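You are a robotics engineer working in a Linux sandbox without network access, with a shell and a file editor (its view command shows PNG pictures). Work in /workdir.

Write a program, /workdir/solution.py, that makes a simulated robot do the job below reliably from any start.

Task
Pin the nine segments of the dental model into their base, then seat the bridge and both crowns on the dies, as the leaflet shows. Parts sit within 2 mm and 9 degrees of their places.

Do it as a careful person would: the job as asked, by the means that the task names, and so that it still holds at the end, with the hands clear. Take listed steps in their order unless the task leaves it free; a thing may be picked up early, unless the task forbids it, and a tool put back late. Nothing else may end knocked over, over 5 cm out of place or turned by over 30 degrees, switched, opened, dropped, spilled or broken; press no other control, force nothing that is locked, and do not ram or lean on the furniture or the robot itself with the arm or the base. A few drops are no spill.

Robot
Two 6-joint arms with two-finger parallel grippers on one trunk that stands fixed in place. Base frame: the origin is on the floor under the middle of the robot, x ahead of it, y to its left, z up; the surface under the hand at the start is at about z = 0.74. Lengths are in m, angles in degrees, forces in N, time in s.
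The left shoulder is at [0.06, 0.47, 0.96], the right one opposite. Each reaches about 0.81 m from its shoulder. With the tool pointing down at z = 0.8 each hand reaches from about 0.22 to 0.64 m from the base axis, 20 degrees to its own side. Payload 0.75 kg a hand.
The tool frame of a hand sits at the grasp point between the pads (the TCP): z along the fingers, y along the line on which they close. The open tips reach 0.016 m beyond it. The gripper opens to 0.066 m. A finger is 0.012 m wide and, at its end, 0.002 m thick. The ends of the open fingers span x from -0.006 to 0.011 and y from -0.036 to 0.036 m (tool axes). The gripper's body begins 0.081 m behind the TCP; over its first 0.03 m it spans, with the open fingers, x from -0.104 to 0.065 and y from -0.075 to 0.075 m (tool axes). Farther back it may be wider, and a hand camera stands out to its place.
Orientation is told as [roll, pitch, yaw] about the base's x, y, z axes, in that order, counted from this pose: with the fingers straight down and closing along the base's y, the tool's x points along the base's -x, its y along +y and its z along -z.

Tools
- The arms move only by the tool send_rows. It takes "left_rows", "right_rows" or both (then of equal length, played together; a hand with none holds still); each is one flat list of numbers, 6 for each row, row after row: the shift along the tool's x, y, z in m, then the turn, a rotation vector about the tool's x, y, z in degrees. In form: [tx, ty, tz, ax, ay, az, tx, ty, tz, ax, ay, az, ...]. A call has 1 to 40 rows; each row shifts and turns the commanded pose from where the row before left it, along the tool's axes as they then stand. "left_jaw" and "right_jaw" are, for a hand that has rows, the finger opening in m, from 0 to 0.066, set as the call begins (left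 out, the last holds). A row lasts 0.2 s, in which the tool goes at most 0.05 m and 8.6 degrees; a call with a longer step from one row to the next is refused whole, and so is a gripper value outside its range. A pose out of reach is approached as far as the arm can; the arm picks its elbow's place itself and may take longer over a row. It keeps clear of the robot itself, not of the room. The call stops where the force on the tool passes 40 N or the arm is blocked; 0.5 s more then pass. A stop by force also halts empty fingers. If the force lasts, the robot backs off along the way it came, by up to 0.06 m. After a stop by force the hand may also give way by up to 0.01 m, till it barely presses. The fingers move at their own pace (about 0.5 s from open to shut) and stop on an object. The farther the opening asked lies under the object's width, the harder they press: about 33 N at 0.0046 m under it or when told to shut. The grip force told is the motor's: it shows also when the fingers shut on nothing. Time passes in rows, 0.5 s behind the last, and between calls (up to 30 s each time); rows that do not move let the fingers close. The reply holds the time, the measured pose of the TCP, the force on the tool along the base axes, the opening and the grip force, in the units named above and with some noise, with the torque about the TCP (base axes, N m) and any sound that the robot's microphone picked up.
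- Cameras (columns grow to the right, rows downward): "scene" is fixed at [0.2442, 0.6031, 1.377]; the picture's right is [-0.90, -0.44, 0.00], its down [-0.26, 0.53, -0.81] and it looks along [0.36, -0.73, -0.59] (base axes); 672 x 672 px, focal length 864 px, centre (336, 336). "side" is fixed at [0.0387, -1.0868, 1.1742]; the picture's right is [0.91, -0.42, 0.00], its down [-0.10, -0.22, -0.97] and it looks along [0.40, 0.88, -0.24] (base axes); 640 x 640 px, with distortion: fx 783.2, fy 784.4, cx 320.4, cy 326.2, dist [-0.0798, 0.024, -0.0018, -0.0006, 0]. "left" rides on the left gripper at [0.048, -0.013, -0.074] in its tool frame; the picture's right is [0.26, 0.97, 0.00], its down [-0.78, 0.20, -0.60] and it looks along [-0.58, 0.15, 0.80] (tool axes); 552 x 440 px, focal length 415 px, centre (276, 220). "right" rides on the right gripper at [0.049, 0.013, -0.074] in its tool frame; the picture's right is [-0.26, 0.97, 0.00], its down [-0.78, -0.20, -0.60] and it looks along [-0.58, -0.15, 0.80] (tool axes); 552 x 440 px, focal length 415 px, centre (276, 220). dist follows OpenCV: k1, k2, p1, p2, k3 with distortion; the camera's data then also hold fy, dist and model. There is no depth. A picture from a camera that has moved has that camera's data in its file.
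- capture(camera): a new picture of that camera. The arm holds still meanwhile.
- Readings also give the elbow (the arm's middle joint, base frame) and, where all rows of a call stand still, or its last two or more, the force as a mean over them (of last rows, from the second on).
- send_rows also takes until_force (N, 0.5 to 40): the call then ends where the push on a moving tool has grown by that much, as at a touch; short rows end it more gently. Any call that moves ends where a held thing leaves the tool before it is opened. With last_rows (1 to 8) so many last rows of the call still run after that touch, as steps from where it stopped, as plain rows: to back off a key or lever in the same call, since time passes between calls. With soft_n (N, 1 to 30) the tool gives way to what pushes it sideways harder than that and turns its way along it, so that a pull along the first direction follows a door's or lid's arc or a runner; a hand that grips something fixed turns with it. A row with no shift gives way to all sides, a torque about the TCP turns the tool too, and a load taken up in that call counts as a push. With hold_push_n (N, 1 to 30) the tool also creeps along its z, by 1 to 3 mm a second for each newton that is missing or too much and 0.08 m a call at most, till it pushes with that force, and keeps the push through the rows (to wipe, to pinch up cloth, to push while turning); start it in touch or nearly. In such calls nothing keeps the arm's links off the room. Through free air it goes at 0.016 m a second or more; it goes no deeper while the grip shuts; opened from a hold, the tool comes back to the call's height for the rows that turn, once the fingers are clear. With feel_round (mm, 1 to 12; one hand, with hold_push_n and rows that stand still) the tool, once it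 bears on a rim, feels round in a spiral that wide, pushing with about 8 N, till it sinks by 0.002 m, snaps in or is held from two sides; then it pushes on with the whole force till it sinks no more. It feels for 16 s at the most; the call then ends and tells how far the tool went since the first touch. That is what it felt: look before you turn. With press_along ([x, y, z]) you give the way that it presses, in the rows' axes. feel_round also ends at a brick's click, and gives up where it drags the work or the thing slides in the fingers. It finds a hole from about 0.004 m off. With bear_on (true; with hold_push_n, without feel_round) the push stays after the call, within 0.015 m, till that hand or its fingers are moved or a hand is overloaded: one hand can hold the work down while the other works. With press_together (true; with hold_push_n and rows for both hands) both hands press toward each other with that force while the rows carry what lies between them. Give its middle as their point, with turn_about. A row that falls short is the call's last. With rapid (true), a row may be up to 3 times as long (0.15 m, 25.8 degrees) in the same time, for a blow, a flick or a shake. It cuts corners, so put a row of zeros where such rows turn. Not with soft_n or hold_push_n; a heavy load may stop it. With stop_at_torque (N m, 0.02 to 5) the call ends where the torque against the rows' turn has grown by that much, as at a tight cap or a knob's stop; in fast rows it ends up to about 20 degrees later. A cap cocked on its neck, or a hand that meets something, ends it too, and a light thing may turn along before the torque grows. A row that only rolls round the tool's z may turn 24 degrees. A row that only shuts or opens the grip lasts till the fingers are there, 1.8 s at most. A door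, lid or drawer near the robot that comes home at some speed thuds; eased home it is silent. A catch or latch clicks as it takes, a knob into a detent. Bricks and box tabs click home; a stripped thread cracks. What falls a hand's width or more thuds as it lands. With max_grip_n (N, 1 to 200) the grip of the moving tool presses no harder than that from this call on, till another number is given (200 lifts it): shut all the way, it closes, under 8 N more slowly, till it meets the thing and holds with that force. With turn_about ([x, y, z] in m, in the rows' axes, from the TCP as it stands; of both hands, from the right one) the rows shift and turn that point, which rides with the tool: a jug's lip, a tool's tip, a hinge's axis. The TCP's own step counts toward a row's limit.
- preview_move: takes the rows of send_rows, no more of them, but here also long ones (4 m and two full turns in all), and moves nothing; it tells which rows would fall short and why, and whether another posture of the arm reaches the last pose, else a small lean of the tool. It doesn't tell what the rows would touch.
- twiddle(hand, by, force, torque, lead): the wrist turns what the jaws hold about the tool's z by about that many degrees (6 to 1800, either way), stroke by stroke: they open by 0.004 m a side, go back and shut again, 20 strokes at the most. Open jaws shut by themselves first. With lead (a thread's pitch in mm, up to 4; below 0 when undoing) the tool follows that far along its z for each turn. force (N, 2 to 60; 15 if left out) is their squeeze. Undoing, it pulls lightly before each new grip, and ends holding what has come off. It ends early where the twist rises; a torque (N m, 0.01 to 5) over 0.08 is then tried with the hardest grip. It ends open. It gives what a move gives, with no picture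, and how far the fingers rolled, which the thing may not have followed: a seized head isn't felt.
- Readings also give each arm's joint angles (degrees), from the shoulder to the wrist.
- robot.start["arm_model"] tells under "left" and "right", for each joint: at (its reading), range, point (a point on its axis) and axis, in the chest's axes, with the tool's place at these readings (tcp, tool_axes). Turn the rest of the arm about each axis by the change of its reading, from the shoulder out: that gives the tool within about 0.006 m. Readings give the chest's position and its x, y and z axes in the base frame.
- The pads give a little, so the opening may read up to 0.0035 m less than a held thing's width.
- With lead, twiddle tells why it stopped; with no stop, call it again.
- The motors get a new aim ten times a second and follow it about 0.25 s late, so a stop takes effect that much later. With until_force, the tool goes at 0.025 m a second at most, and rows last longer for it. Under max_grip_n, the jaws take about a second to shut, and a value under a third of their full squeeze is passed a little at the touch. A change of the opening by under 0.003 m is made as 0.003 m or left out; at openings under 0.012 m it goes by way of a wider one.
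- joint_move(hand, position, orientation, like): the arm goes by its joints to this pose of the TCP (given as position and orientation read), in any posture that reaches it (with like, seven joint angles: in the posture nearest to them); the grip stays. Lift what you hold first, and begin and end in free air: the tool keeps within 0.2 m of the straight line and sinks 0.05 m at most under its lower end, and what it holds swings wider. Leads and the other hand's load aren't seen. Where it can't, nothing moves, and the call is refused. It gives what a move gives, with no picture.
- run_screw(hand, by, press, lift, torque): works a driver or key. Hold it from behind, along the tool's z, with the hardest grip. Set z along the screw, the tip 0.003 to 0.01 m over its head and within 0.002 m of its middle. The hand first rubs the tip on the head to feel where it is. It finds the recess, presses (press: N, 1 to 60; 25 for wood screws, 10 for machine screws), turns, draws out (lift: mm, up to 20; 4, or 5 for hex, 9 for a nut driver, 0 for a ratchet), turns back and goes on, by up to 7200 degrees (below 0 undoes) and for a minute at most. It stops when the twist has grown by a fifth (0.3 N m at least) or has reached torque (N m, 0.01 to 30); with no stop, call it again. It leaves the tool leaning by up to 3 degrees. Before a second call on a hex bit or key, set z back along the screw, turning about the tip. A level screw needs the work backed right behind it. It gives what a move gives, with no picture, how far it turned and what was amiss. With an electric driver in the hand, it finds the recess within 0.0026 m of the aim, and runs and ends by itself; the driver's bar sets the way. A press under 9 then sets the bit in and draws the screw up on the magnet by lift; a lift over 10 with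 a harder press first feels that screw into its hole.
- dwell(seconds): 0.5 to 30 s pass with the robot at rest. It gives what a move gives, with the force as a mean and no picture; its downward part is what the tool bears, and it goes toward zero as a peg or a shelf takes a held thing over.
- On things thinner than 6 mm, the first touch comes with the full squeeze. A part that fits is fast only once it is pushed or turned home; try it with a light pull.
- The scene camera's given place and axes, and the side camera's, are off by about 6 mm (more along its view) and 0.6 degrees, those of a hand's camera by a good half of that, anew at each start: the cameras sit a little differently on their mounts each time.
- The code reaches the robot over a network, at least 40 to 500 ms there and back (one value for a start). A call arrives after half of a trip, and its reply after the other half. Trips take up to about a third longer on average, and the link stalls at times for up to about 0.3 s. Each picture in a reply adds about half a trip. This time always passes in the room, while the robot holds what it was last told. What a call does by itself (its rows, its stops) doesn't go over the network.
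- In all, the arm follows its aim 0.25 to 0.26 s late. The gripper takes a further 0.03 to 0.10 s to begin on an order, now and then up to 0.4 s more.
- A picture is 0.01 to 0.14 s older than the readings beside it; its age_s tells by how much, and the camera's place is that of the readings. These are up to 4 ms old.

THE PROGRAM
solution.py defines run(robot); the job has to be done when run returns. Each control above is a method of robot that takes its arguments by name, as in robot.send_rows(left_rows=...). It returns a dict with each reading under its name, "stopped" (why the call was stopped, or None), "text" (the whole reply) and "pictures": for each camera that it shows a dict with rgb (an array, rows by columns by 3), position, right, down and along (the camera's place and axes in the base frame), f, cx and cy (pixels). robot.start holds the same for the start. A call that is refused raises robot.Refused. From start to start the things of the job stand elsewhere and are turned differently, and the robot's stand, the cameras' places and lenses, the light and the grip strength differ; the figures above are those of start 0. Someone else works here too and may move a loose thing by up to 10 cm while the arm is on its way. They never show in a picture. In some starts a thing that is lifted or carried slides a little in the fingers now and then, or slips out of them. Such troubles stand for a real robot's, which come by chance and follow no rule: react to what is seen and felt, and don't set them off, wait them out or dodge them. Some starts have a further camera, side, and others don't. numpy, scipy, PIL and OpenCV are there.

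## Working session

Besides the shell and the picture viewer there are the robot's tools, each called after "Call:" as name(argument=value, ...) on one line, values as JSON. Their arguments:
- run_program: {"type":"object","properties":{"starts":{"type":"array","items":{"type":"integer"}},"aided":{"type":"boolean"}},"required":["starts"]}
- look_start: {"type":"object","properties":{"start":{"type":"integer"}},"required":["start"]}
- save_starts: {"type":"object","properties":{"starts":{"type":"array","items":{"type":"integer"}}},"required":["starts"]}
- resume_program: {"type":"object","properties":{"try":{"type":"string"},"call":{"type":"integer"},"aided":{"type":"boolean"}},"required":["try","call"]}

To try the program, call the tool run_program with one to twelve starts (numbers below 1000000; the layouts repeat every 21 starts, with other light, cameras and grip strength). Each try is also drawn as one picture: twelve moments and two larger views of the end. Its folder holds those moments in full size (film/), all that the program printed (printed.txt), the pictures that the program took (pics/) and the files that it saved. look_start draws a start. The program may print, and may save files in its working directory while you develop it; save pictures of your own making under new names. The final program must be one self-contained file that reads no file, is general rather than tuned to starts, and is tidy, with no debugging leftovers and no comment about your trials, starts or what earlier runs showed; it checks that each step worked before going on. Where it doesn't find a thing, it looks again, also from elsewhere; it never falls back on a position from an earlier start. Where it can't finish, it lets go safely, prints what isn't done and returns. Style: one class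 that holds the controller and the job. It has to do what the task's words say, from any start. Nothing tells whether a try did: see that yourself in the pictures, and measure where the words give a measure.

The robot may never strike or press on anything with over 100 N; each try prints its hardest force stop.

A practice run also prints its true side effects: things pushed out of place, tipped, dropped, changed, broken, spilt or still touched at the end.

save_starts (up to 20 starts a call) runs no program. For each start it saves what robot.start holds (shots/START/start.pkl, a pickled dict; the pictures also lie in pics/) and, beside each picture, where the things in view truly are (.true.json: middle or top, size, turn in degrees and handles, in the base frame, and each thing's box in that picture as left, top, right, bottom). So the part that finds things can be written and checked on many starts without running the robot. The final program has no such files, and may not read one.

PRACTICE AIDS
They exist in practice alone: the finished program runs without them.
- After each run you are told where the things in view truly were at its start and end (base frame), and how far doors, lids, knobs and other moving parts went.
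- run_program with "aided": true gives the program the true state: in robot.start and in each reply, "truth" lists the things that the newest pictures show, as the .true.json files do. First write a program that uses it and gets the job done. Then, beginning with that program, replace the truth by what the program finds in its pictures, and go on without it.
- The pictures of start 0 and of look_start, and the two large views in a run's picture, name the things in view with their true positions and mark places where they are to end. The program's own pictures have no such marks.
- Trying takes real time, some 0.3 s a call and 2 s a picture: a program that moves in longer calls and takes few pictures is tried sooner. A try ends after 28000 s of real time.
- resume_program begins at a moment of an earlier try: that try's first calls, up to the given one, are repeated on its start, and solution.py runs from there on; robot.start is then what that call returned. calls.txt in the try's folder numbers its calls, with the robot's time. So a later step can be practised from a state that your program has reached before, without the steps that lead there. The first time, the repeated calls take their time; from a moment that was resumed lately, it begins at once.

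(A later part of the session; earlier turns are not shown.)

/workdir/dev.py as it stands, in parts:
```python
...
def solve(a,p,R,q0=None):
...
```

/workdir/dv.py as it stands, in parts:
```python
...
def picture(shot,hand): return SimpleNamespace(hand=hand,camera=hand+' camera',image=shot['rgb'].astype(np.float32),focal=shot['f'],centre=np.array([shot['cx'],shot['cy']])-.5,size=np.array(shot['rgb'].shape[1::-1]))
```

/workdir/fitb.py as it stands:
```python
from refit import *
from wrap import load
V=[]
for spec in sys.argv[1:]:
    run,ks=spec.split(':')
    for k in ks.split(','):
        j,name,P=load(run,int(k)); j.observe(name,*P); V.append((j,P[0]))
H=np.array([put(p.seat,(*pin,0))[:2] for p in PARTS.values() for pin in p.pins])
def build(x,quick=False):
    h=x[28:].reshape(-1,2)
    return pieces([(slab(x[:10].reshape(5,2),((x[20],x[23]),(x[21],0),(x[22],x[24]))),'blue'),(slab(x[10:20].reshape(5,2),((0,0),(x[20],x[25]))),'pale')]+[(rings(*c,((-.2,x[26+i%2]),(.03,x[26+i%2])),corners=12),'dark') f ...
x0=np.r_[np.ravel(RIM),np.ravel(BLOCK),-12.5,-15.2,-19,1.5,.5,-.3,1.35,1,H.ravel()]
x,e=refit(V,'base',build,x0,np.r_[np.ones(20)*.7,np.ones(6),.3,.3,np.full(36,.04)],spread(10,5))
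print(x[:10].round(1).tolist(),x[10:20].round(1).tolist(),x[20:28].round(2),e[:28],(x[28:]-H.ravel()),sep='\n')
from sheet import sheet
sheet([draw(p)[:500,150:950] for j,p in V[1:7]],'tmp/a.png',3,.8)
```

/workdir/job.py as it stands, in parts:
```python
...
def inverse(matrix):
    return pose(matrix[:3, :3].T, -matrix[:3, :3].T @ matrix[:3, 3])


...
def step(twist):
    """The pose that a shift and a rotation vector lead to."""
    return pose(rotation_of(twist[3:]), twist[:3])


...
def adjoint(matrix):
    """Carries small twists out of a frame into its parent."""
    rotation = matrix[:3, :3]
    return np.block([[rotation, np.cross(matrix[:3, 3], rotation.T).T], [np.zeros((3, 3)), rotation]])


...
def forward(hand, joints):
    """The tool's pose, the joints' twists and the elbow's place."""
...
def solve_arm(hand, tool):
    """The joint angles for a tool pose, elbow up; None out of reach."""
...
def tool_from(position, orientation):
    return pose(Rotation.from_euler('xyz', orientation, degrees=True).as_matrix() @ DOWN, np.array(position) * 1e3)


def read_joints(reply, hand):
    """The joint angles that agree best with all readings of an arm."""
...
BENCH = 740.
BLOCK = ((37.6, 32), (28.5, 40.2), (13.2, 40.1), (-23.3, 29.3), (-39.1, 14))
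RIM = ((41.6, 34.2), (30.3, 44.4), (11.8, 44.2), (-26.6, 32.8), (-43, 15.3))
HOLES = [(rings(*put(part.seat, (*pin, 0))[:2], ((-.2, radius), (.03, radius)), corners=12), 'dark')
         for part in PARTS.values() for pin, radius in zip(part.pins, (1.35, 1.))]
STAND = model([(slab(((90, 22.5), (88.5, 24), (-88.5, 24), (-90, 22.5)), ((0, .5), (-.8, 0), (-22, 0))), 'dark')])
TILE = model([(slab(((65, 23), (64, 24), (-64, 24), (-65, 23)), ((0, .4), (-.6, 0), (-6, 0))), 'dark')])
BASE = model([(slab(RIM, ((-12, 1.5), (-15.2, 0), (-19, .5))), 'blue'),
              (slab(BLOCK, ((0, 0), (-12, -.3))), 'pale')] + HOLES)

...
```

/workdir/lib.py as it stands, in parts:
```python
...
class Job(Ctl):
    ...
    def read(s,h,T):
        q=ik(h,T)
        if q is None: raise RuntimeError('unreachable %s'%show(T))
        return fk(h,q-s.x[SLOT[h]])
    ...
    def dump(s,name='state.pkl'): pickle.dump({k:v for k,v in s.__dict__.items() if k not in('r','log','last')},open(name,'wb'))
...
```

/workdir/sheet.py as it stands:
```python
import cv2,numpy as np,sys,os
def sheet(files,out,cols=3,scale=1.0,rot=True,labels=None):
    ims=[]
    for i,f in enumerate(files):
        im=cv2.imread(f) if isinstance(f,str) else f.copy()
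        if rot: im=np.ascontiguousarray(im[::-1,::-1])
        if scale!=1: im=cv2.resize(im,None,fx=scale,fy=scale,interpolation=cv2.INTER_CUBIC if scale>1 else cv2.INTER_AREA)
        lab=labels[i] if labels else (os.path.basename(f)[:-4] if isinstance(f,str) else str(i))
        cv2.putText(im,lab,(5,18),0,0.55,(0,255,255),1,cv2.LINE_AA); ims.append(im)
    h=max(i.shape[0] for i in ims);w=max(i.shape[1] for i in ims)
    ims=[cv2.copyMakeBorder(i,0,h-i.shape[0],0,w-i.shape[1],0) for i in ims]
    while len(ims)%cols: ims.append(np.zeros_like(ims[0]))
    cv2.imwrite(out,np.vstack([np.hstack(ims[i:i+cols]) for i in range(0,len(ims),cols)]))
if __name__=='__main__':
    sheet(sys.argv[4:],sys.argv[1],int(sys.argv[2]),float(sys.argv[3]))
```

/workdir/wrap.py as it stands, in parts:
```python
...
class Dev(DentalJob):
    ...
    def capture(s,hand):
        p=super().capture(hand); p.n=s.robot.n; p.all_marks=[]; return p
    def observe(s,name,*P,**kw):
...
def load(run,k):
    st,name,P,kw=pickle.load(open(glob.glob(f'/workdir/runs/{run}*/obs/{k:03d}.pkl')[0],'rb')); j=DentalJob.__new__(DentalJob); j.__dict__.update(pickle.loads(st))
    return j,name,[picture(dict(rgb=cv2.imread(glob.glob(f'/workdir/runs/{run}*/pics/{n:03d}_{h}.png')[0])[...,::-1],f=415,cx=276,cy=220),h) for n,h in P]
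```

```bash
cd /workdir && python3 - <<'E'
s=open('wrap.py').read()
s=s.replace("p.n=s.robot.n; p.all_marks=[]; return p","p.n=s.robot.n; p.all_marks=[]; os.makedirs('obs',exist_ok=True)\n        pickle.dump(dict(rgb=p.image.astype(np.uint8),f=p.focal,cx=p.centre[0]+.5,cy=p.centre[1]+.5),open('obs/p%03d.pkl'%p.n,'wb')); return p")
s=s.replace("picture(dict(rgb=cv2.imread(glob.glob(f'/workdir/runs/{run}*/pics/{n:03d}_{h}.png')[0])[...,::-1],f=415,cx=276,cy=220),h)","picture(pickle.load(open(glob.glob(f'/workdir/runs/{run}*/obs/p{n:03d}.pkl')[0],'rb')),h)")
open('wrap.py','w').write(s)
import glob,cv2,pickle
for n,f in zip((3,6,8,10,12,14,16,18),sorted(glob.glob('runs/020_start5/pics/*.png'))[4:]): pickle.dump(dict(rgb=cv2.imread(f)[...,::-1],f=415.4,cx=276,cy=220),open('runs/020_start5/obs/p%03d.pkl'%n,'wb'))
E
python3 fitb.py 020:3,4,5,6
```

```text
4 good 0.861 min 0.70
3 good 0.934 min 0.90
2 good 0.926 min 0.88
2 good 0.921 min 0.85
1.5 good 0.916 min 0.85
1.5 good 0.913 min 0.84
[41.5, 34.3, 29.9, 44.5, 12.2, 44.3, -26.7, 33.1, -43.1, 15.5]
[37.6, 32.0, 28.3, 40.5, 12.6, 40.3, -24.4, 29.4, -39.1, 13.8]
[-13.67 -14.99 -19.74   1.15   0.48  -0.24   1.42   1.02]
[0.36 0.34 0.25 0.13 0.35 0.12 0.16 0.12 0.11 0.12 0.7  0.7  0.2  0.15 0.34 0.12 0.15 0.1  0.1  0.11 0.09 0.29 0.11 0.34 0.09 0.08 0.06 0.06]
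[-0.   -0.01  0.   -0.01  0.   -0.01 -0.   -0.    0.   -0.01 -0.   -0.    0.   -0.01 -0.   -0.    0.01 -0.    0.   -0.01 -0.   -0.01  0.    0.    0.   -0.    0.   -0.   -0.   -0.   -0.    0.    0.
 -0.   -0.    0.  ]
```

```bash
cd /workdir && python3 - <<'E'
s=open('job.py').read()
s=s.replace("BLOCK = ((37.6, 32), (28.5, 40.2), (13.2, 40.1), (-23.3, 29.3), (-39.1, 14))","BLOCK = ((37.6, 32), (28.3, 40.5), (12.6, 40.3), (-24.4, 29.4), (-39.1, 13.8))")
s=s.replace("RIM = ((41.6, 34.2), (30.3, 44.4), (11.8, 44.2), (-26.6, 32.8), (-43, 15.3))","RIM = ((41.5, 34.3), (29.9, 44.5), (12.2, 44.3), (-26.7, 33.1), (-43.1, 15.5))")
s=s.replace("((-12, 1.5), (-15.2, 0), (-19, .5))","((-13.7, 1.15), (-15, 0), (-19.7, .5))").replace("((0, 0), (-12, -.3))","((0, 0), (-13.7, -.25))").replace("(1.35, 1.))]","(1.42, 1.02))]")
open('job.py','w').write(s)
E
```

```text
(no output)
```

Call:
run_program(starts=[5], aided=true)

```text
start 5: the program ran to its end; ended at 454 s after 342 calls; force stops 0; side effects: dm green is still touched; dm green does not stay where it was left; picture: runs/021_start5/film.png
truly, at the start (base frame, m): front teeth segment middle [0.399, 0.18, 0.768], turned -53.0 degrees; canine segment middle [0.425, 0.142, 0.768], turned -53.0 degrees; premolar segment middle [0.378, -0.136, 0.768], turned -81.0 degrees; blue die middle [0.396, -0.244, 0.767], turned -81.0 degrees; green die middle [0.445, 0.114, 0.767], turned -53.0 degrees; purple die middle [0.384, -0.171, 0.767], turned -81.0 degrees; bare ridge segment middle [0.401, -0.277, 0.763], turned -81.0 degrees; red die middle [0.367, 0.217, 0.767], turned -53.0 degrees; back molar segment middle [0.39, -0.207, 0.767], turned -81.0 degrees; gold crown middle [0.533, -0.115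, 0.75], turned -124.0 degrees; white crown middle [0.483, -0.19, 0.75], turned -124.0 degrees; silver bridge middle [0.508, -0.153, 0.75], turned -34.0 degrees; die stand middle [0.406, 0.166, 0.751], turned -53.0 degrees; die stand middle [0.39, -0.207, 0.751], turned -81.0 degrees; mixing tile middle [0.508, -0.153, 0.743], turned -124.0 degrees
truly, at the end (base frame, m): front teeth segment middle [0.517, -0.034, 0.79], turned -75.0 degrees; canine segment middle [0.584, -0.119, 0.743], turned 139.0 degrees; premolar segment middle [0.471, 0.076, 0.747], turned 65.0 degrees; blue die middle [0.546, -0.005, 0.789], turned -168.0 degrees; green die middle [0.559, 0.0, 0.817], turned -174.0 degrees; purple die middle [0.564, -0.04, 0.788], turned -17.0 degrees; bare ridge segment middle [0.537, -0.053, 0.785], turned -20.0 degrees; red die middle [0.568, -0.128, 0.748], turned -90.0 degrees; back molar segment middle [0.39, -0.206, 0.767], turned -80.0 degrees; gold crown middle [0.533, -0.115, 0.75], turned -124.0 degrees; white crown middle [0.483, -0.19, 0.75], turned -124.0 degrees; silver bridge middle [0.508, -0.153, 0.75], turned -34.0 degrees; mixing tile middle [0.508, -0.153, 0.743], turned -124.0 degrees; die stand middle [0.391, -0.206, 0.751], turned -80.0 degrees; leaflet middle [0.774, -0.03, 0.873], turned -82.0 degrees; die stand middle [0.405, 0.167, 0.751], turned -53.0 degrees
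Refused: it found no way there; nothing moved
```

```bash
cd /workdir && sed -n 1,150p runs/021_start5/full.txt | cut -c1-120; tail -22 runs/021_start5/full.txt | grep -v '^ *[~^]'
```

```text
  o1 c3l left 0.93/265 [-1.1 -0.1 -1.6] [0.3 0.4 0. ] 0.1s
  o2 c6r right 0.92/262 [ 2.4 -3.3  4.2] [ 0.1  0.3 -0.4] 0.1s
  o3 c8r base FAIL 0.05/236 [0. 0. 0.] [0. 0. 0.] 0.2s
  o4 c8r base 0.94/222 [-3.1  1.2  8.6] [-3.4 -3.   1. ] 0.2s
  o5 c10r base 0.91/341 [-0.2  3.1 -2. ] [0.  0.1 0.1] 0.2s
  o6 c12r base 0.86/363 [ 1.6 -3.4 -2.4] [-0.3 -0.2 -0.5] 0.2s
  o7 c14r base 0.89/415 [-1.3  2.2 -1.1] [0.  0.  0.2] 0.2s
  o8 c16r right FAIL 0.27/316 [0. 0. 0.] [0. 0. 0.] 0.3s
  o9 c16r right 0.96/418 [-0.9  1.3 -1. ] [ 0.2  0.1 -2.6] 0.3s
  o10 c18r tile 0.91/209 [-0.   0.6 -1.1] [-0.1 -0.2  2.4] 0.2s
  o11 c20l base 0.88/317 [ 3.2 -6.1  8.1] [ 2.  -4.5 -1.3] 0.5s
  o12 c22l base 0.91/389 [ 3.1  1.5 -1.1] [-0.1 -0.6  0.5] 0.2s
  o13 c24l base 0.85/399 [-0.7 -1.  -1.2] [ 0.2  0.1 -0.2] 0.2s
  o14 c26l left 0.94/434 [-0.9  0.6  0.2] [0.2 0.2 2.1] 0.3s
== front call 26 t 38.0
  o15 c28l left 0.83/141 [-2.1  0.2 -1.2] [0.  0.6 0.4] 0.3s
  o16 c30l left 0.82/445 [-0.   0.6 -0.7] [0.2 0.1 0.2] 0.3s
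  o17 c33l left 0.80/399 [ 0.  -0.2  0.3] [-0.1 -0.   0. ] 0.3s
   grip miss [-1.19 -1.15 -0.68]
  o18 c36l left 0.81/391 [-0.1  0.2 -0.1] [-0.  0.  0.] 0.3s
   grip miss [-0.32 -0.94 -0.16]
  o19 c39l left 0.82/380 [-0.1 -0.8 -0. ] [-0.1  0.1 -0.2] 0.2s
   grip miss [-0.14  0.71 -0.5 ]
  o20 c42l left 0.81/373 [ 0.3  0.7 -0.5] [0.1 0.  0.2] 0.3s
   grip miss [-0.29 -0.4   0.05]
   width 5.4 7.057439287964842
  o21 c45l front 0.76/225 [0.3 0.2 0.4] [-0.2 -0.2 -0. ] 0.2s
  o22 c49r base 0.86/294 [-0.2 -3.3 -0.9] [-0.2 -0.1 -0.3] 0.2s
  o23 c48l base 1.00/58 [ 0.  -0.2 -0.4] [0.1 0.2 0.3] 0.2s
  o24 c48l+49r front 0.73/289 [-0.2 -0.2  0.1] [0.  0.4 0.5] 0.4s
   at seat [-2.61 -4.67 23.73] [-0.04  0.93  0.22]
  o25 c53r base 0.84/273 [ 0.  -0.  -0.1] [-0.  0.  0.] 0.2s
  o26 c52l base 1.00/81 [ 0.6  0.4 -0.2] [-0.1 -0.2  0. ] 0.2s
  o27 c52l+53r front 0.78/284 [-0.3  0.   0.3] [-1.2  1.6 -0.3] 0.4s
   at seat [-2.46 -2.23 10.21] [-1.55  2.8  -0.45]
  o28 c57r base 0.82/270 [ 0. -0. -0.] [ 0. -0.  0.] 0.2s
  o29 c56l base 1.00/59 [-0.4 -0.7  0. ] [0. 0. 0.] 0.2s
  o30 c56l+57r front 0.78/289 [-0.2 -0.2  0.2] [-0.9  1.6  0.1] 0.4s
   at seat [-0.58 -0.03 12.46] [-0.75  1.8   0.21]
  o31 c61r base 0.82/270 [ 0.  0. -0.] [-0. -0.  0.] 0.2s
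  o32 c60l base 0.99/71 [ 0.2 -0.4  1. ] [ 0.  -0.1  0. ] 0.2s
  o33 c60l+61r front 0.78/290 [-0.2 -0.1  0.2] [-0.5  0.7  0.2] 0.4s
   at seat [-1.29 -0.85 10.78] [-0.96  0.59  0.28]
  o34 c65r base 0.84/270 [0.1 0.  0.1] [ 0. -0.  0.] 0.2s
  o35 c64l base 1.00/66 [-1.1  0.5 -0.3] [ 0.1  0.2 -0. ] 0.2s
  o36 c64l+65r front 0.77/290 [-0.3 -0.5  0.4] [-0.8  1.6  1.2] 0.4s
   at seat [-0.24  0.26 12.7 ] [-0.63  1.38  1.23]
  o37 c68r base 0.81/261 [ 0.1 -0.  -0.1] [ 0.   0.  -0.1] 0.2s
  o38 c67l base 0.96/65 [ 0.4  0.7 -0.1] [ 0.   0.1 -0.1] 0.1s
  o39 c67l+68r front 0.76/262 [-1.  -0.6  0.7] [-1.4  1.6 -0.6] 0.3s
   at seat [ 0.57 -0.09  5.16] [-1.77  2.66  0.8 ]
  o40 c71l base 1.00/61 [-0.5 -0.  -0.2] [ 0.   0.1 -0.1] 0.2s
  o41 c72r base 0.83/270 [ 0.2 -0.   0. ] [ 0. -0. -0.] 0.2s
  o42 c71l+72r front 0.72/259 [ 0.3 -0.3 -0.2] [-0.8  0.1 -0.2] 0.6s
   SEATED front teeth segment 0.7215511429006145 [ 0.23 -0.36 -0.11] [-0.86  0.11 -0.24]
== canine call 72 t 94.4
  o43 c74l left 0.93/128 [ 0.5 -0.6  0.2] [-0.1  0.2 -0.2] 0.2s
  o44 c76l left 0.87/302 [-0.   0.2 -0.3] [ 0.1 -0.   0. ] 0.2s
  o45 c79l left 0.83/304 [-0.2  0.1 -0.1] [ 0.1 -0.  -0.1] 0.2s
   grip miss [-0.21 -1.1  -0.38]
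  o46 c82l left 0.79/320 [ 0.1 -0.1 -0.2] [-0.  -0.  -0.1] 0.2s
   grip miss [0.73 0.24 0.56]
  o47 c85l left 0.83/302 [-0.2  0.3  0.2] [-0.  -0.1  0.1] 0.2s
   grip miss [ 0.14 -0.46 -0.6 ]
  o48 c88l left 0.80/316 [-0.8  0.   0.1] [ 0.   0.2 -0.2] 0.2s
   grip miss [ 0.33  0.28 -0.07]
   width 4.8999999999999995 7.464307347895842
  o49 c91l canine 0.72/124 [ 2.3 -0.8  0.5] [ 2.  -1.1  1. ] 0.1s
  o50 c95r base 0.87/416 [ 0.2 -0.   0.1] [-0.1  0.   0. ] 0.2s
  o51 c94l base 0.92/225 [1.5 0.6 1.3] [0.2 0.1 0.3] 0.2s
  o52 c94l+95r canine 0.83/161 [-0.  -0.4 -0.1] [-1.9  0.1 -0.3] 0.2s
   at seat [-2.67 -2.82 24.99] [-2.    0.36 -0.7 ]
  o53 c99r base 0.88/394 [-0.1 -0.2 -0.2] [-0.1 -0.   0. ] 0.2s
  o54 c98l base 0.80/268 [ 0.   0.6 -1. ] [ 0.2 -0.1  0. ] 0.3s
  o55 c98l+99r canine 0.80/126 [-0.  -0.1 -0. ] [-0.3  0.1 -0.2] 0.3s
   at seat [-1.35 -0.91 11.54] [-0.52  0.2  -0.32]
  o56 c103r base 0.85/395 [ 0.1 -0.1  0. ] [-0. -0.  0.] 0.3s
  o57 c102l base 0.82/264 [0.1 0.2 0.2] [-0.1  0.1  0.1] 0.3s
  o58 c102l+103r canine 0.83/121 [-0. -0.  0.] [-0.3  0.  -0. ] 0.3s
   at seat [-0.67 -0.79 11.36] [-0.56  0.3  -0.28]
  o59 c107r base 0.87/401 [0.  0.  0.1] [ 0.  0. -0.] 0.3s
  o60 c106l base 0.84/259 [0.4 0.  0.3] [0. 0. 0.] 0.3s
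  o61 c106l+107r canine 0.81/119 [-0.   0.2  0.2] [ 0.8  0.3 -0.1] 0.3s
   at seat [-0.41  0.19 14.42] [ 0.78  0.37 -0.02]
  o62 c110r base 0.86/399 [-0. -0.  0.] [-0.  0. -0.] 0.3s
  o63 c109l base 0.83/248 [-0.9 -0.1 -1. ] [ 0.1  0.1 -0. ] 0.3s
  o64 c109l+110r canine 0.81/138 [-0.  -0.1  0.1] [ 0.5 -0.3 -0.2] 0.3s
   at seat [-0.82  2.39 15.36] [ 2.02  0.38 -0.19]
  o65 c113l base 0.80/168 [ 0.  -0.4  0.2] [-0.  -0.1 -0. ] 0.2s
  o66 c114r base 0.82/398 [-0.2 -0.2 -0.4] [-0.1  0.1  0. ] 0.3s
  o67 c113l+114r canine FAIL 0.18/35 [0. 0. 0.] [0. 0. 0.] 0.4s
   SEATED canine segment 0.0 [0. 0. 0.] [0. 0. 0.]
== purple call 115 t 151.9
  o68 c117r right 0.93/373 [-0.1 -2.3 -0.9] [-0.3 -0.3 -0.2] 0.3s
  o69 c119r right 0.93/330 [ 0.2  0.1 -0.4] [-0.1  0.  -0. ] 0.2s
  o70 c122r right 0.86/373 [ 0.1 -0.1 -0. ] [ 0.1 -0.1  0.1] 0.2s
   grip miss [-1.59 -1.18 -2.35]
  o71 c125r right 0.86/356 [-0.4 -0.1  0.2] [ 0.1  0.1 -0.1] 0.2s
   grip miss [ 0.29 -0.05 -0.4 ]
   width 2.2 3.783540772933167
  o72 c128r purple 0.81/90 [0.5 0.9 1.6] [-0.6  3.1  4. ] 0.2s
  o73 c132l base 0.83/370 [0.9 2.6 0.2] [ 0.  -0.2  0.2] 0.3s
  o74 c131r base 0.54/150 [ 0.7  1.3 -0.9] [-0.3  0.  -0.2] 0.2s
  o75 c131r+132l purple 0.61/175 [-0.2 -0.  -0.2] [-0.5  1.2 -1.5] 0.3s
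   at seat [ 2.19 -1.53 28.55] [-0.56  1.24 -1.53]
  o76 c136l base 0.81/354 [-0.1 -0.1  0.2] [-0.1 -0.  -0. ] 0.3s
  o77 c135r base 0.73/231 [ 0.2  0.1 -0.3] [-0. -0. -0.] 0.2s
  o78 c135r+136l purple FAIL 0.48/88 [0. 0. 0.] [0. 0. 0.] 0.3s
   at seat [ 1.46 -0.79 12.61] [-0.04  0.2  -0.43]
  o79 c140l base 0.81/365 [ 0.  -0.   0.1] [-0. -0. -0.] 0.3s
  o80 c139r base 0.67/227 [ 0.4 -0.3 -0. ] [-0.1 -0.1 -0. ] 0.2s
  o81 c139r+140l purple FAIL 0.40/108 [0. 0. 0.] [0. 0. 0.] 0.3s
   at seat [ 0.85  0.55 15.47] [ 0.22 -0.08 -0.27]
  o82 c144l base 0.80/353 [0.3 0.  0.2] [-0.  -0.1  0. ] 0.3s
  o83 c143r base 0.72/233 [ 0.2 -0.4 -0.1] [-0.   0.1 -0.1] 0.2s
  o84 c143r+144l purple FAIL 0.44/83 [0. 0. 0.] [0. 0. 0.] 0.3s
   at seat [-0.07  0.58 13.02] [-0.2  -0.14  0.23]
  o85 c147l base 0.79/351 [-0.4  0.1 -0.3] [ 0.1  0.1 -0.1] 0.3s
  o86 c146r base 0.67/248 [-0.7  0.7 -0.5] [-0.   0.1 -0. ] 0.2s
  o87 c146r+147l purple FAIL 0.39/71 [0. 0. 0.] [0. 0. 0.] 0.3s
   at seat [ 0.54  2.02 10.35] [ 0.2  -0.44  0.35]
  o88 c150r base 0.79/196 [0.  0.4 0.1] [ 0.  -0.1  0.1] 0.2s
  o89 c151l base 0.81/354 [-0.1 -0.  -0.1] [ 0. -0. -0.] 0.2s
  o90 c150r+151l purple FAIL 0.26/21 [0. 0. 0.] [0. 0. 0.] 0.3s
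   SEATED purple die 0.0 [0. 0. 0.] [0. 0. 0.]
== premolar call 151 t 201.9
  o91 c153r right 0.95/81 [ 0.9  0.9 -0.5] [-0.1 -0.2  0.1] 0.2s
  o92 c155r right 0.89/191 [ 0.5 -0.9 -0. ] [ 0.  -0.  -0.3] 0.2s
  o93 c158r right 0.76/204 [-0.  -0.2  0.4] [ 0.1 -0.3  0.1] 0.2s
   grip miss [-0.04  0.99  0.34]
  o94 c161r right 0.75/201 [-0.3  0.3  0.2] [ 0.  -0.1  0.1] 0.2s
   grip miss [0.49 0.06 0.02]
   width 7.2 8.89038152982039
  o95 c164r premolar 0.72/128 [-0.3  1.4 -0.7] [ 0.7 -0.1  0.8] 0.2s
  o96 c168l base 0.78/301 [ 0.9  0.4 -0.1] [-0.   0.   0.1] 0.3s
  o97 c167r base 0.60/251 [ 0.6  0.4 -0.8] [-0.5 -0.2 -0.2] 0.2s
  o98 c167r+168l premolar 0.78/179 [ 1.5 -0.4  0.9] [-0.3 -0.9  0.1] 0.3s
   at seat [ 1.11 -0.42 26.88] [-0.94 -1.68  0.35]
  o99 c172l base 0.84/260 [-0.1  0.3 -0.4] [ 0.  0. -0.] 0.3s
  o100 c171r base 0.51/280 [-0.1  0.3 -0.1] [-0.  0. -0.] 0.3s
  o101 c171r+172l premolar 0.69/123 [ 0.1 -0.1 -0.2] [ 0.1  0.  -0.1] 0.3s
   at seat [ 0.95  0.45 10.23] [ 0.03 -0.61 -0.28]
  o102 c176l base 0.81/264 [0.  0.1 0. ] [-0. -0. -0.] 0.3s
  o103 c175r base 0.52/275 [-0.1  0.2 -0.1] [-0.1 -0.1  0.1] 0.3s
  o104 c175r+176l premolar 0.56/128 [-0.4  0.1  0.2] [0.4 0.  0.1] 0.3s
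   at seat [ 0.53  0.7  12.18] [ 0.39 -0.32 -0.21]
  o105 c180l base 0.83/263 [-0.1  0.   0. ] [-0.  0. -0.] 0.3s
  o106 c179r base 0.53/269 [ 0.  -0.2 -0.2] [-0. -0.  0.] 0.3s
  o107 c179r+180l premolar 0.73/123 [-0.3  0.  -0. ] [0.1 1.3 0.8] 0.3s
   at seat [ 0.14  0.26 12.51] [0.14 1.17 0.59]
    self.set_down(name, self.take(name))
  File "/workdir/job.py", line 944, in set_down
    self.stroke(hand, self.tool_over_seat(name, hover, .4), self.tool_over_seat(name, hover + 10, 1.5))
  File "/workdir/job.py", line 724, in stroke
    self.command_joints(hand, self.lead(hand, goal + away, self.joints[hand])[0])
  File "/workdir/job.py", line 707, in command_joints
    self.note(self.robot.joint_move(hand=hand, position=position, orientation=orientation,
                                    like=np.insert(np.degrees(joints), 2, 0).tolist()))
  File "/workdir/wrap.py", line 8, in call
    s.n+=1; r=getattr(s.r,k)(**kw); s.log.append((s.n,k,kw,{a:b for a,b in r.items() if a not in('pictures',)}))
Refused: it found no way there; nothing moved
```

```bash
cd /workdir && cat > v.py <<'E'
"""v.py run scale half n1 n2 ... : crops of observed pictures round their marks (r prefix = raw)"""
import sys,glob,pickle,cv2,numpy as np
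from sheet import sheet
run,sc,half=sys.argv[1],float(sys.argv[2]),int(sys.argv[3]); d=glob.glob(f'/workdir/runs/{run}*')[0]; ims=[]; cols=4
A=[a for a in sys.argv[4:] if not a.startswith('c')]; cols=int(([a[1:] for a in sys.argv[4:] if a.startswith('c')] or [4])[0])
for a in A:
    n=int(a.lstrip('r')); raw=cv2.resize(pickle.load(open(f'{d}/obs/p{n:03d}.pkl','rb'))['rgb'][...,::-1],None,fx=2,fy=2,interpolation=cv2.INTER_CUBIC); im=cv2.imread(f'{d}/obs/d{n:03d}.jpg')
    if im is None: im=raw
    try: c=np.load(f'{d}/obs/c{n:03d}.npy')*2
    except Exception: c=np.array([552,290])
    x,y=np.clip(c.astype(int),2*half,[1104-2*half,880-2*half]); ims.append((raw if a[0]=='r' else im)[y-2*half:y+2*half,x-2*half:x+2*half])
sheet(ims,'/workdir/tmp/a.png',cols,sc/2,labels=A)
E
python3 v.py 021 2 110 106 107 109 110 113 114 146 147 150 151 131 135
```

```text
(no output)
```

View /workdir/tmp/a.png

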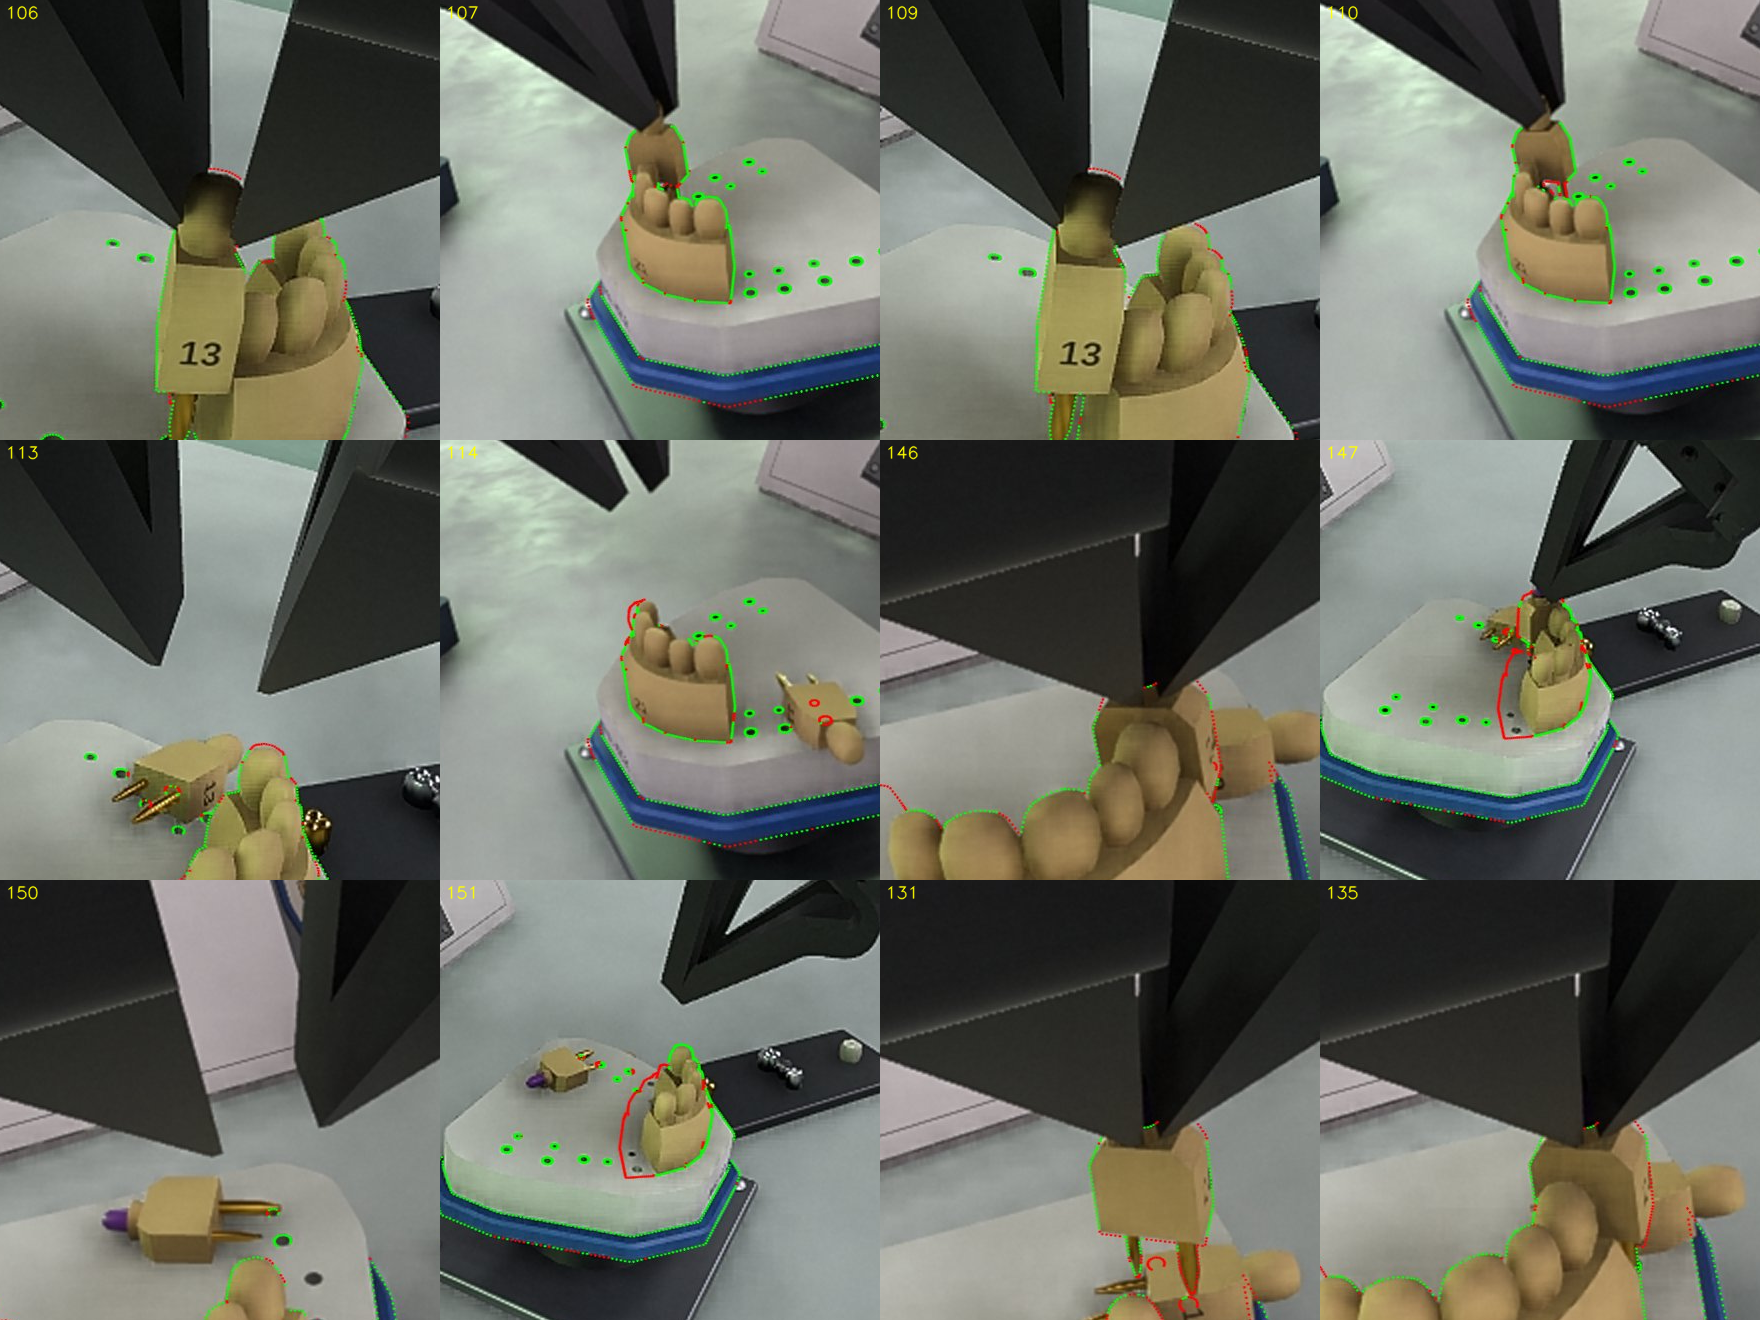

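```bash
cd /workdir && cat > an8.py <<'E'
from dv import *
def moves(run):
    L=pickle.load(open(glob.glob(f'runs/{run}*/calls.pkl')[0],'rb')); out=[]; prev=None; cmd={}
    for n,k,kw,r in L:
        if k=='joint_move':
            h=kw['hand']; T=tool_from(kw['position'],kw['orientation']); c=solve_arm(h,T)
            if prev is not None and h in cmd: out.append(SimpleNamespace(n=n,k='j',h=h,q0=read_joints(prev,h),c0=solve_arm(h,cmd[h]),c=c,q=read_joints(r,h),dt=r['t']-prev['t'],r=r))
            cmd[h]=T
        if k=='send_rows':
            h='left' if 'left_rows' in kw else 'right'; T=cmd[h]; R=np.reshape(kw[h+'_rows'],(-1,6))
            for v in R: T=T@step(np.r_[v[:3]*1e3,np.radians(v[3:])])
            out.append(SimpleNamespace(n=n,k='r' if R.any() else 'z',h=h,q0=read_joints(prev,h),c0=solve_arm(h,cmd[h]),c=solve_arm(h,T),q=read_joints(r,h),dt=r['t']-prev['t'],r=r)); cmd[h]=T
        if 'left_position' in r: prev=r
    return out
if __name__=='__main__':
    D=np.degrees; np.set_printoptions(formatter={'float':'{:5.2f}'.format})
    for m in moves(sys.argv[1]):
        if int(sys.argv[2])<=m.n<=int(sys.argv[3]): print(m.n,m.k,m.h[0],'%.1f'%m.dt,'c-q0',D(m.c-m.q0),'c-q',D(m.c-m.q),'dz %.1f'%(forward(m.h,m.q)[0]-forward(m.h,m.q0)[0])[2,3])
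E
python3 an8.py 021 46 110
```

```text
46 r r 4.5 c-q0 [-16.49 14.45 12.27 28.60 -46.52 -120.79] c-q [-0.31 -0.40 -0.49  0.18 -0.20 -0.21] dz -162.2
47 r l 3.4 c-q0 [ 0.37 31.07 -66.64 72.45 11.40 -93.39] c-q [-0.24 -0.48 -0.69 -0.13 -0.09 -0.02] dz 21.2
50 j l 2.6 c-q0 [-0.41  0.14 -1.58  0.95 -0.97 -1.19] c-q [-0.30 -0.47 -1.46  0.23 -0.19 -0.26] dz -5.3
51 j l 1.0 c-q0 [-0.54  0.45 -1.11 -0.76 -1.23  0.97] c-q [-0.26 -0.60 -0.77 -0.61 -0.75  0.87] dz -9.1
54 j l 2.6 c-q0 [ 0.66 -3.54  2.59 -3.49 -4.19  4.00] c-q [ 0.20 -2.68  0.49 -0.11 -1.10  0.21] dz 3.5
55 j l 1.0 c-q0 [-0.63 -1.75  0.95 -0.85 -2.25  0.98] c-q [-0.38 -1.59  0.06  0.06 -0.73  0.04] dz -0.8
58 j l 2.7 c-q0 [ 0.45 -3.41  2.10 -1.43 -3.03  1.56] c-q [ 0.31 -2.43 -0.13  0.03 -0.41  0.00] dz 1.9
59 j l 1.0 c-q0 [-0.51 -0.47  0.25 -0.88 -1.39  1.02] c-q [-0.28 -0.59 -0.30 -0.41 -0.26  0.19] dz -2.8
62 j l 2.6 c-q0 [ 0.64 -2.79  0.81 -1.34 -0.48  0.76] c-q [ 0.33 -2.41 -0.07 -0.71 -0.19  0.50] dz -0.9
63 j l 1.0 c-q0 [-0.50 -0.47 -1.01 -1.91 -1.33  1.78] c-q [-0.31 -0.60 -0.95  0.14 -0.26 -0.13] dz 2.0
66 j l 2.7 c-q0 [-0.29  0.67 -0.90 -1.43 -1.47  1.57] c-q [-0.31 -0.37 -0.78  0.42 -0.33 -0.35] dz -8.3
69 z l 2.9 c-q0 [-0.31 -0.37 -0.78  0.42 -0.33 -0.35] c-q [-0.23 -0.63 -0.86 -0.91 -0.35  0.90] dz -4.3
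70 r l 3.2 c-q0 [-0.01 -4.54 -1.11  3.11  3.38 -3.53] c-q [-0.03 -2.37 -0.94 -0.37 -0.09  0.01] dz 18.1
73 r l 5.8 c-q0 [ 9.38 -22.35 35.98 -31.78 30.54 85.17] c-q [ 0.18 -1.68  0.04 -0.25 -0.14  0.55] dz 11.2
75 r l 2.7 c-q0 [-2.50  3.89 -0.94 -3.44 -4.93  3.35] c-q [-0.29 -0.50 -0.50 -0.70 -0.43  0.61] dz -33.9
77 j l 1.7 c-q0 [ 0.60  0.39  0.65 -1.61 -0.82  1.90] c-q [ 0.28 -0.39  0.09 -0.60 -0.22  0.35] dz -8.0
78 j l 1.0 c-q0 [-0.53  0.91 -0.94 -1.43 -0.99  1.66] c-q [-0.44 -0.50 -0.86 -0.20 -0.34  0.22] dz -10.2
80 j l 1.6 c-q0 [ 0.31 -2.93  0.21  0.91  1.03 -1.82] c-q [ 0.30 -1.93  0.03  0.01  0.21 -0.19] dz 7.0
81 j l 1.0 c-q0 [-0.52  0.56 -1.16 -1.12 -1.01  1.70] c-q [-0.27 -0.40 -0.75 -0.51 -0.10  0.42] dz -6.2
83 j l 1.7 c-q0 [ 0.57 -2.83  0.42  0.64  1.16 -1.59] c-q [ 0.40 -1.93  0.14 -0.18  0.34 -0.31] dz 5.8
84 j l 1.0 c-q0 [-0.41  0.48 -0.89 -1.47 -1.06  1.68] c-q [-0.23 -0.44 -0.64 -0.95 -0.19  0.88] dz -6.7
86 j l 1.6 c-q0 [ 0.58 -2.92  0.49  0.17  1.21 -0.90] c-q [ 0.39 -1.76 -0.09  0.02  0.41 -0.32] dz 7.7
87 j l 1.1 c-q0 [-0.38  0.70 -1.22 -1.16 -0.85  1.58] c-q [-0.20 -0.32 -0.93 -0.56  0.02  0.77] dz -7.2
89 z l 3.2 c-q0 [-0.20 -0.32 -0.93 -0.56  0.02  0.77] c-q [-0.13 -0.48 -0.58 -0.26  0.00  0.16] dz 0.7
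90 r l 3.4 c-q0 [-0.00 -5.42 -0.82  2.56  2.68 -4.22] c-q [-0.04 -1.69 -0.84  0.04  0.19 -0.32] dz 29.6
92 r r 1.9 c-q0 [ 1.61  1.02 -5.58 -1.46  1.05  3.45] c-q [ 0.01 -0.70 -0.69  0.15 -0.25 -0.15] dz 9.2
93 r l 4.7 c-q0 [-16.99 18.45 -42.93 82.68 -8.53 -161.14] c-q [ 0.04 -0.39 -0.53 -0.04 -0.19  0.10] dz 10.9
96 j l 2.7 c-q0 [-0.36 -2.09  2.15  2.59 -3.63 -2.37] c-q [-0.35 -2.11  0.01  0.59 -0.36 -0.30] dz -7.9
97 j l 1.0 c-q0 [ 0.42 -0.17  0.51  1.43 -1.50 -1.31] c-q [ 0.30 -0.58 -0.17  0.39 -0.33 -0.18] dz -6.6
100 j l 2.7 c-q0 [-0.44 -2.75 -0.05 -0.61  0.75  1.23] c-q [-0.32 -2.34 -0.27 -0.15  0.01  0.31] dz 1.7
101 j l 1.0 c-q0 [ 0.48 -0.36  0.14  1.25 -1.70 -1.35] c-q [ 0.30 -0.59 -0.11  0.45 -0.42 -0.21] dz -1.6
104 j l 2.7 c-q0 [-0.53 -2.78 -0.04  0.23  0.78  1.03] c-q [-0.36 -2.53 -0.06  0.51 -0.22 -0.07] dz 0.9
105 j l 1.0 c-q0 [ 0.42 -1.66  0.35  1.45 -1.91 -1.85] c-q [ 0.27 -1.47 -0.12  0.57 -0.30 -0.58] dz 2.3
108 j l 2.7 c-q0 [ 0.28 -0.80  0.06  1.17 -1.04 -1.30] c-q [ 0.17 -0.81 -0.20  0.69 -0.19 -0.59] dz -0.1
```

```bash
cd /workdir && cat > an9.py <<'E'
from an8 import *
def loads(h,q):
    T,J,e=forward(h,q); out=[]
    for p,first in ((e,2),(put(T,(0,0,-WRIST)),4),(put(T,(0,0,-100)),6),(put(T,(-30,0,-100)),6)):
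        v=-(adjoint(at(*-p))@J)[2]; v[first:]=0; out.append(v/500)
    out[3]=out[3]-out[2]
    return np.array(out)
if __name__=='__main__':
  M=[m for r in sys.argv[1:] for m in moves(r) if m.k!='z' and m.c is not None]
  for h in SIDE:
    E=np.full((len(M),6),np.nan)
    for j in range(6):
        I=[i for i,m in enumerate(M) if m.h==h and abs(m.q-m.q0)[j]>np.radians(.2) and np.sign(m.q-m.q0)[j]==np.sign(m.c-m.c0)[j]]
        X=np.array([np.r_[loads(h,M[i].q)[:,j]*[1,1,1,j>2],np.sign(M[i].q-M[i].q0)[j]*np.array([1,abs(loads(h,M[i].q)[:3,j].sum())])] for i in I]); y=np.degrees([(M[i].c-M[i].q)[j] for i in I]); w=np.ones(len(y))
        for _ in range(5): b=np.linalg.solve(X.T@(X*w[:,None])+1e-3*np.eye(6),X.T@(w*y)); r=y-X@b; w=1/(1+(r/.3)**2)
        isj=np.array([M[i].k=='j' for i in I]); E[I,j]=r
        print(h,j,len(I),b,'res jm %.2f rows %.2f'%(np.median(abs(r[isj]))*1.48,np.median(abs(r[~isj]))*1.48))
    ok=np.isfinite(E).all(1)
    for kind in 'jr':
        V=np.array([adjoint(inverse(forward(h,m.q)[0]))@forward(h,m.q)[1]@np.radians(e) for m,e,o in zip(M,E,ok) if o and m.k==kind]); print(kind,len(V),np.median(abs(V),0)*1.48*[1,1,1,57,57,57])
E
python3 an9.py 021; grep -A12 "== green" runs/021_start5/full.txt | tail -1; grep -E "SEATED|==|width" runs/021_start5/full.txt | tail -14; python3 - <<'E'
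import pickle
L=pickle.load(open('/workdir/runs/021_start5/calls.pkl','rb')); print(L[-1][3]['text'][:1500])
E
```

```text
left 0 42 [0.   0.   0.   0.   0.23 0.  ] res jm 0.08 rows 0.26
left 1 66 [-1.04 -0.55 -0.22  0.    0.05  0.3 ] res jm 0.10 rows 0.17
left 2 61 [ 0.   -2.42  1.38  0.    0.52 -0.18] res jm 0.16 rows 0.32
left 3 80 [ 0.   -0.   -3.01  0.71  0.12  1.22] res jm 0.25 rows 0.40
left 4 79 [ 0.    0.   -0.56 -3.43  0.07  1.02] res jm 0.22 rows 0.14
left 5 81 [ 0.    0.    0.    2.27  0.22 -0.  ] res jm 0.31 rows 0.49
j 6 [0.87 0.36 0.49 0.22 0.07 0.16]
r 21 [3.03 2.52 2.38 0.27 0.42 0.33]
right 0 44 [0.   0.   0.   0.   0.24 0.  ] res jm 0.11 rows 0.24
right 1 64 [-0.18  0.01 -1.17  0.    0.06  0.3 ] res jm 0.07 rows 0.15
right 2 68 [ 0.   -1.31  0.52  0.    0.33  0.08] res jm 0.17 rows 0.34
right 3 75 [ 0.   -0.   -2.8   0.93  0.08  0.32] res jm 0.17 rows 0.20
right 4 78 [ 0.    0.   -0.39 -6.18  0.11  1.08] res jm 0.21 rows 0.35
right 5 75 [ 0.    0.    0.   -6.89  0.31 -0.  ] res jm 0.25 rows 0.22
j 12 [0.53 1.7  0.47 0.26 0.15 0.23]
r 22 [1.95 3.6  2.42 0.34 0.29 0.24]
  o203 c337l green 0.69/166 [ 0.3 -0.1 -1. ] [-0.2 -2.1 -1.4] 0.2s
== premolar call 151 t 201.9
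   width 7.2 8.89038152982039
   SEATED premolar segment 0.0 [0. 0. 0.] [0. 0. 0.]
== bare call 187 t 248.8
   width 12.7 13.486338672464612
   SEATED bare ridge segment 0.8523022257409152 [-0.18 -0.06 -0.79] [-0.2   1.27  1.19]
== blue call 226 t 300.1
   width 5.2 6.678726132770108
   SEATED blue die 0.8170072682636895 [ 0.03  0.41 -0.13] [ 0.47 -1.09 -0.11]
== red call 271 t 361.6
   width 8.8 6.416371474779789
   SEATED red die 0.0 [0. 0. 0.] [0. 0. 0.]
== green call 318 t 418.0
   width 8.8 6.403798635389727
taken
```

```bash
cd /workdir && sed -n '/== red/,/== green/p' runs/021_start5/full.txt | grep -v " base " | cut -c1-90 | awk '/grip miss|width|at seat|red/' | head -40;  python3 v.py 021 2 110 278 281 284 287 290 313 314 317 318 222 225 226 c6 2>&1 | tail -1; ls runs/021_start5/obs | grep ^p | tr -d 'pkl.' | tr '\n' ' ' | cut -c280-
```

```text
== red call 271 t 361.6
   grip miss [0.39 0.42 1.23]
   grip miss [-0.12  0.75  0.48]
   grip miss [ 0.02 -0.7   0.42]
   width 8.8 6.416371474779789
  o172 c287l red 0.72/187 [0.  1.6 0.2] [-0.8 -1.5 -0.5] 0.2s
  o175 c290l+291r red 0.71/237 [-0.3  0.4  0.2] [ 0.3  0.4 -0.8] 0.3s
   at seat [-1.33  0.04 26.09] [ 0.34  0.82 -0.6 ]
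  o178 c294l+295r red 0.51/182 [-0.3  0.   0.2] [-0.2  0.7  0.3] 0.3s
   at seat [ 0.15 -0.74 13.5 ] [-0.8   1.   -0.43]
  o181 c298l+299r red FAIL 0.18/175 [0. 0. 0.] [0. 0. 0.] 0.2s
   at seat [-0.82 -0.9  14.09] [ 0.17  0.32 -0.35]
  o184 c302l+303r red FAIL 0.24/168 [0. 0. 0.] [0. 0. 0.] 0.3s
   at seat [-0.37 -0.37 12.24] [-0.12  0.23  0.19]
  o187 c306l+307r red FAIL 0.29/163 [0. 0. 0.] [0. 0. 0.] 0.3s
   at seat [-0.59 -0.31 12.81] [ 0.19  0.18 -0.21]
  o190 c310l+311r red FAIL 0.22/175 [0. 0. 0.] [0. 0. 0.] 0.3s
   at seat [ 0.44 -0.24 12.46] [ 0.05 -0.05  0.14]
  o193 c313l+314r red FAIL 0.27/178 [0. 0. 0.] [0. 0. 0.] 0.3s
   at seat [ 3.67 -2.18 10.21] [-0.87 -0.76  0.39]
  o196 c317l+318r red FAIL 0.01/146 [0. 0. 0.] [0. 0. 0.] 0.4s
   SEATED red die 0.0 [0. 0. 0.] [0. 0. 0.]
 155 158 161 164 167 168 171 172 175 176 179 180 182 183 186 187 189 191 194 197 200 203 206 207 210 211 214 215 218 219 221 222 225 226 228 230 233 236 239 242 243 246 247 250 251 254 255 258 259 262 263 265 266 269 270 273 275 278 281 284 287 290 291 294 295 298 299 302 303 306 307 310 311 313 314 317 318 320 322 325 328 331 334 337 340 341 
```

```bash
cd /workdir && python3 v.py 021 2 90 284 287 294 295 299 334 203 206 218 219 225 226 c6
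```

```text
(no output)
```

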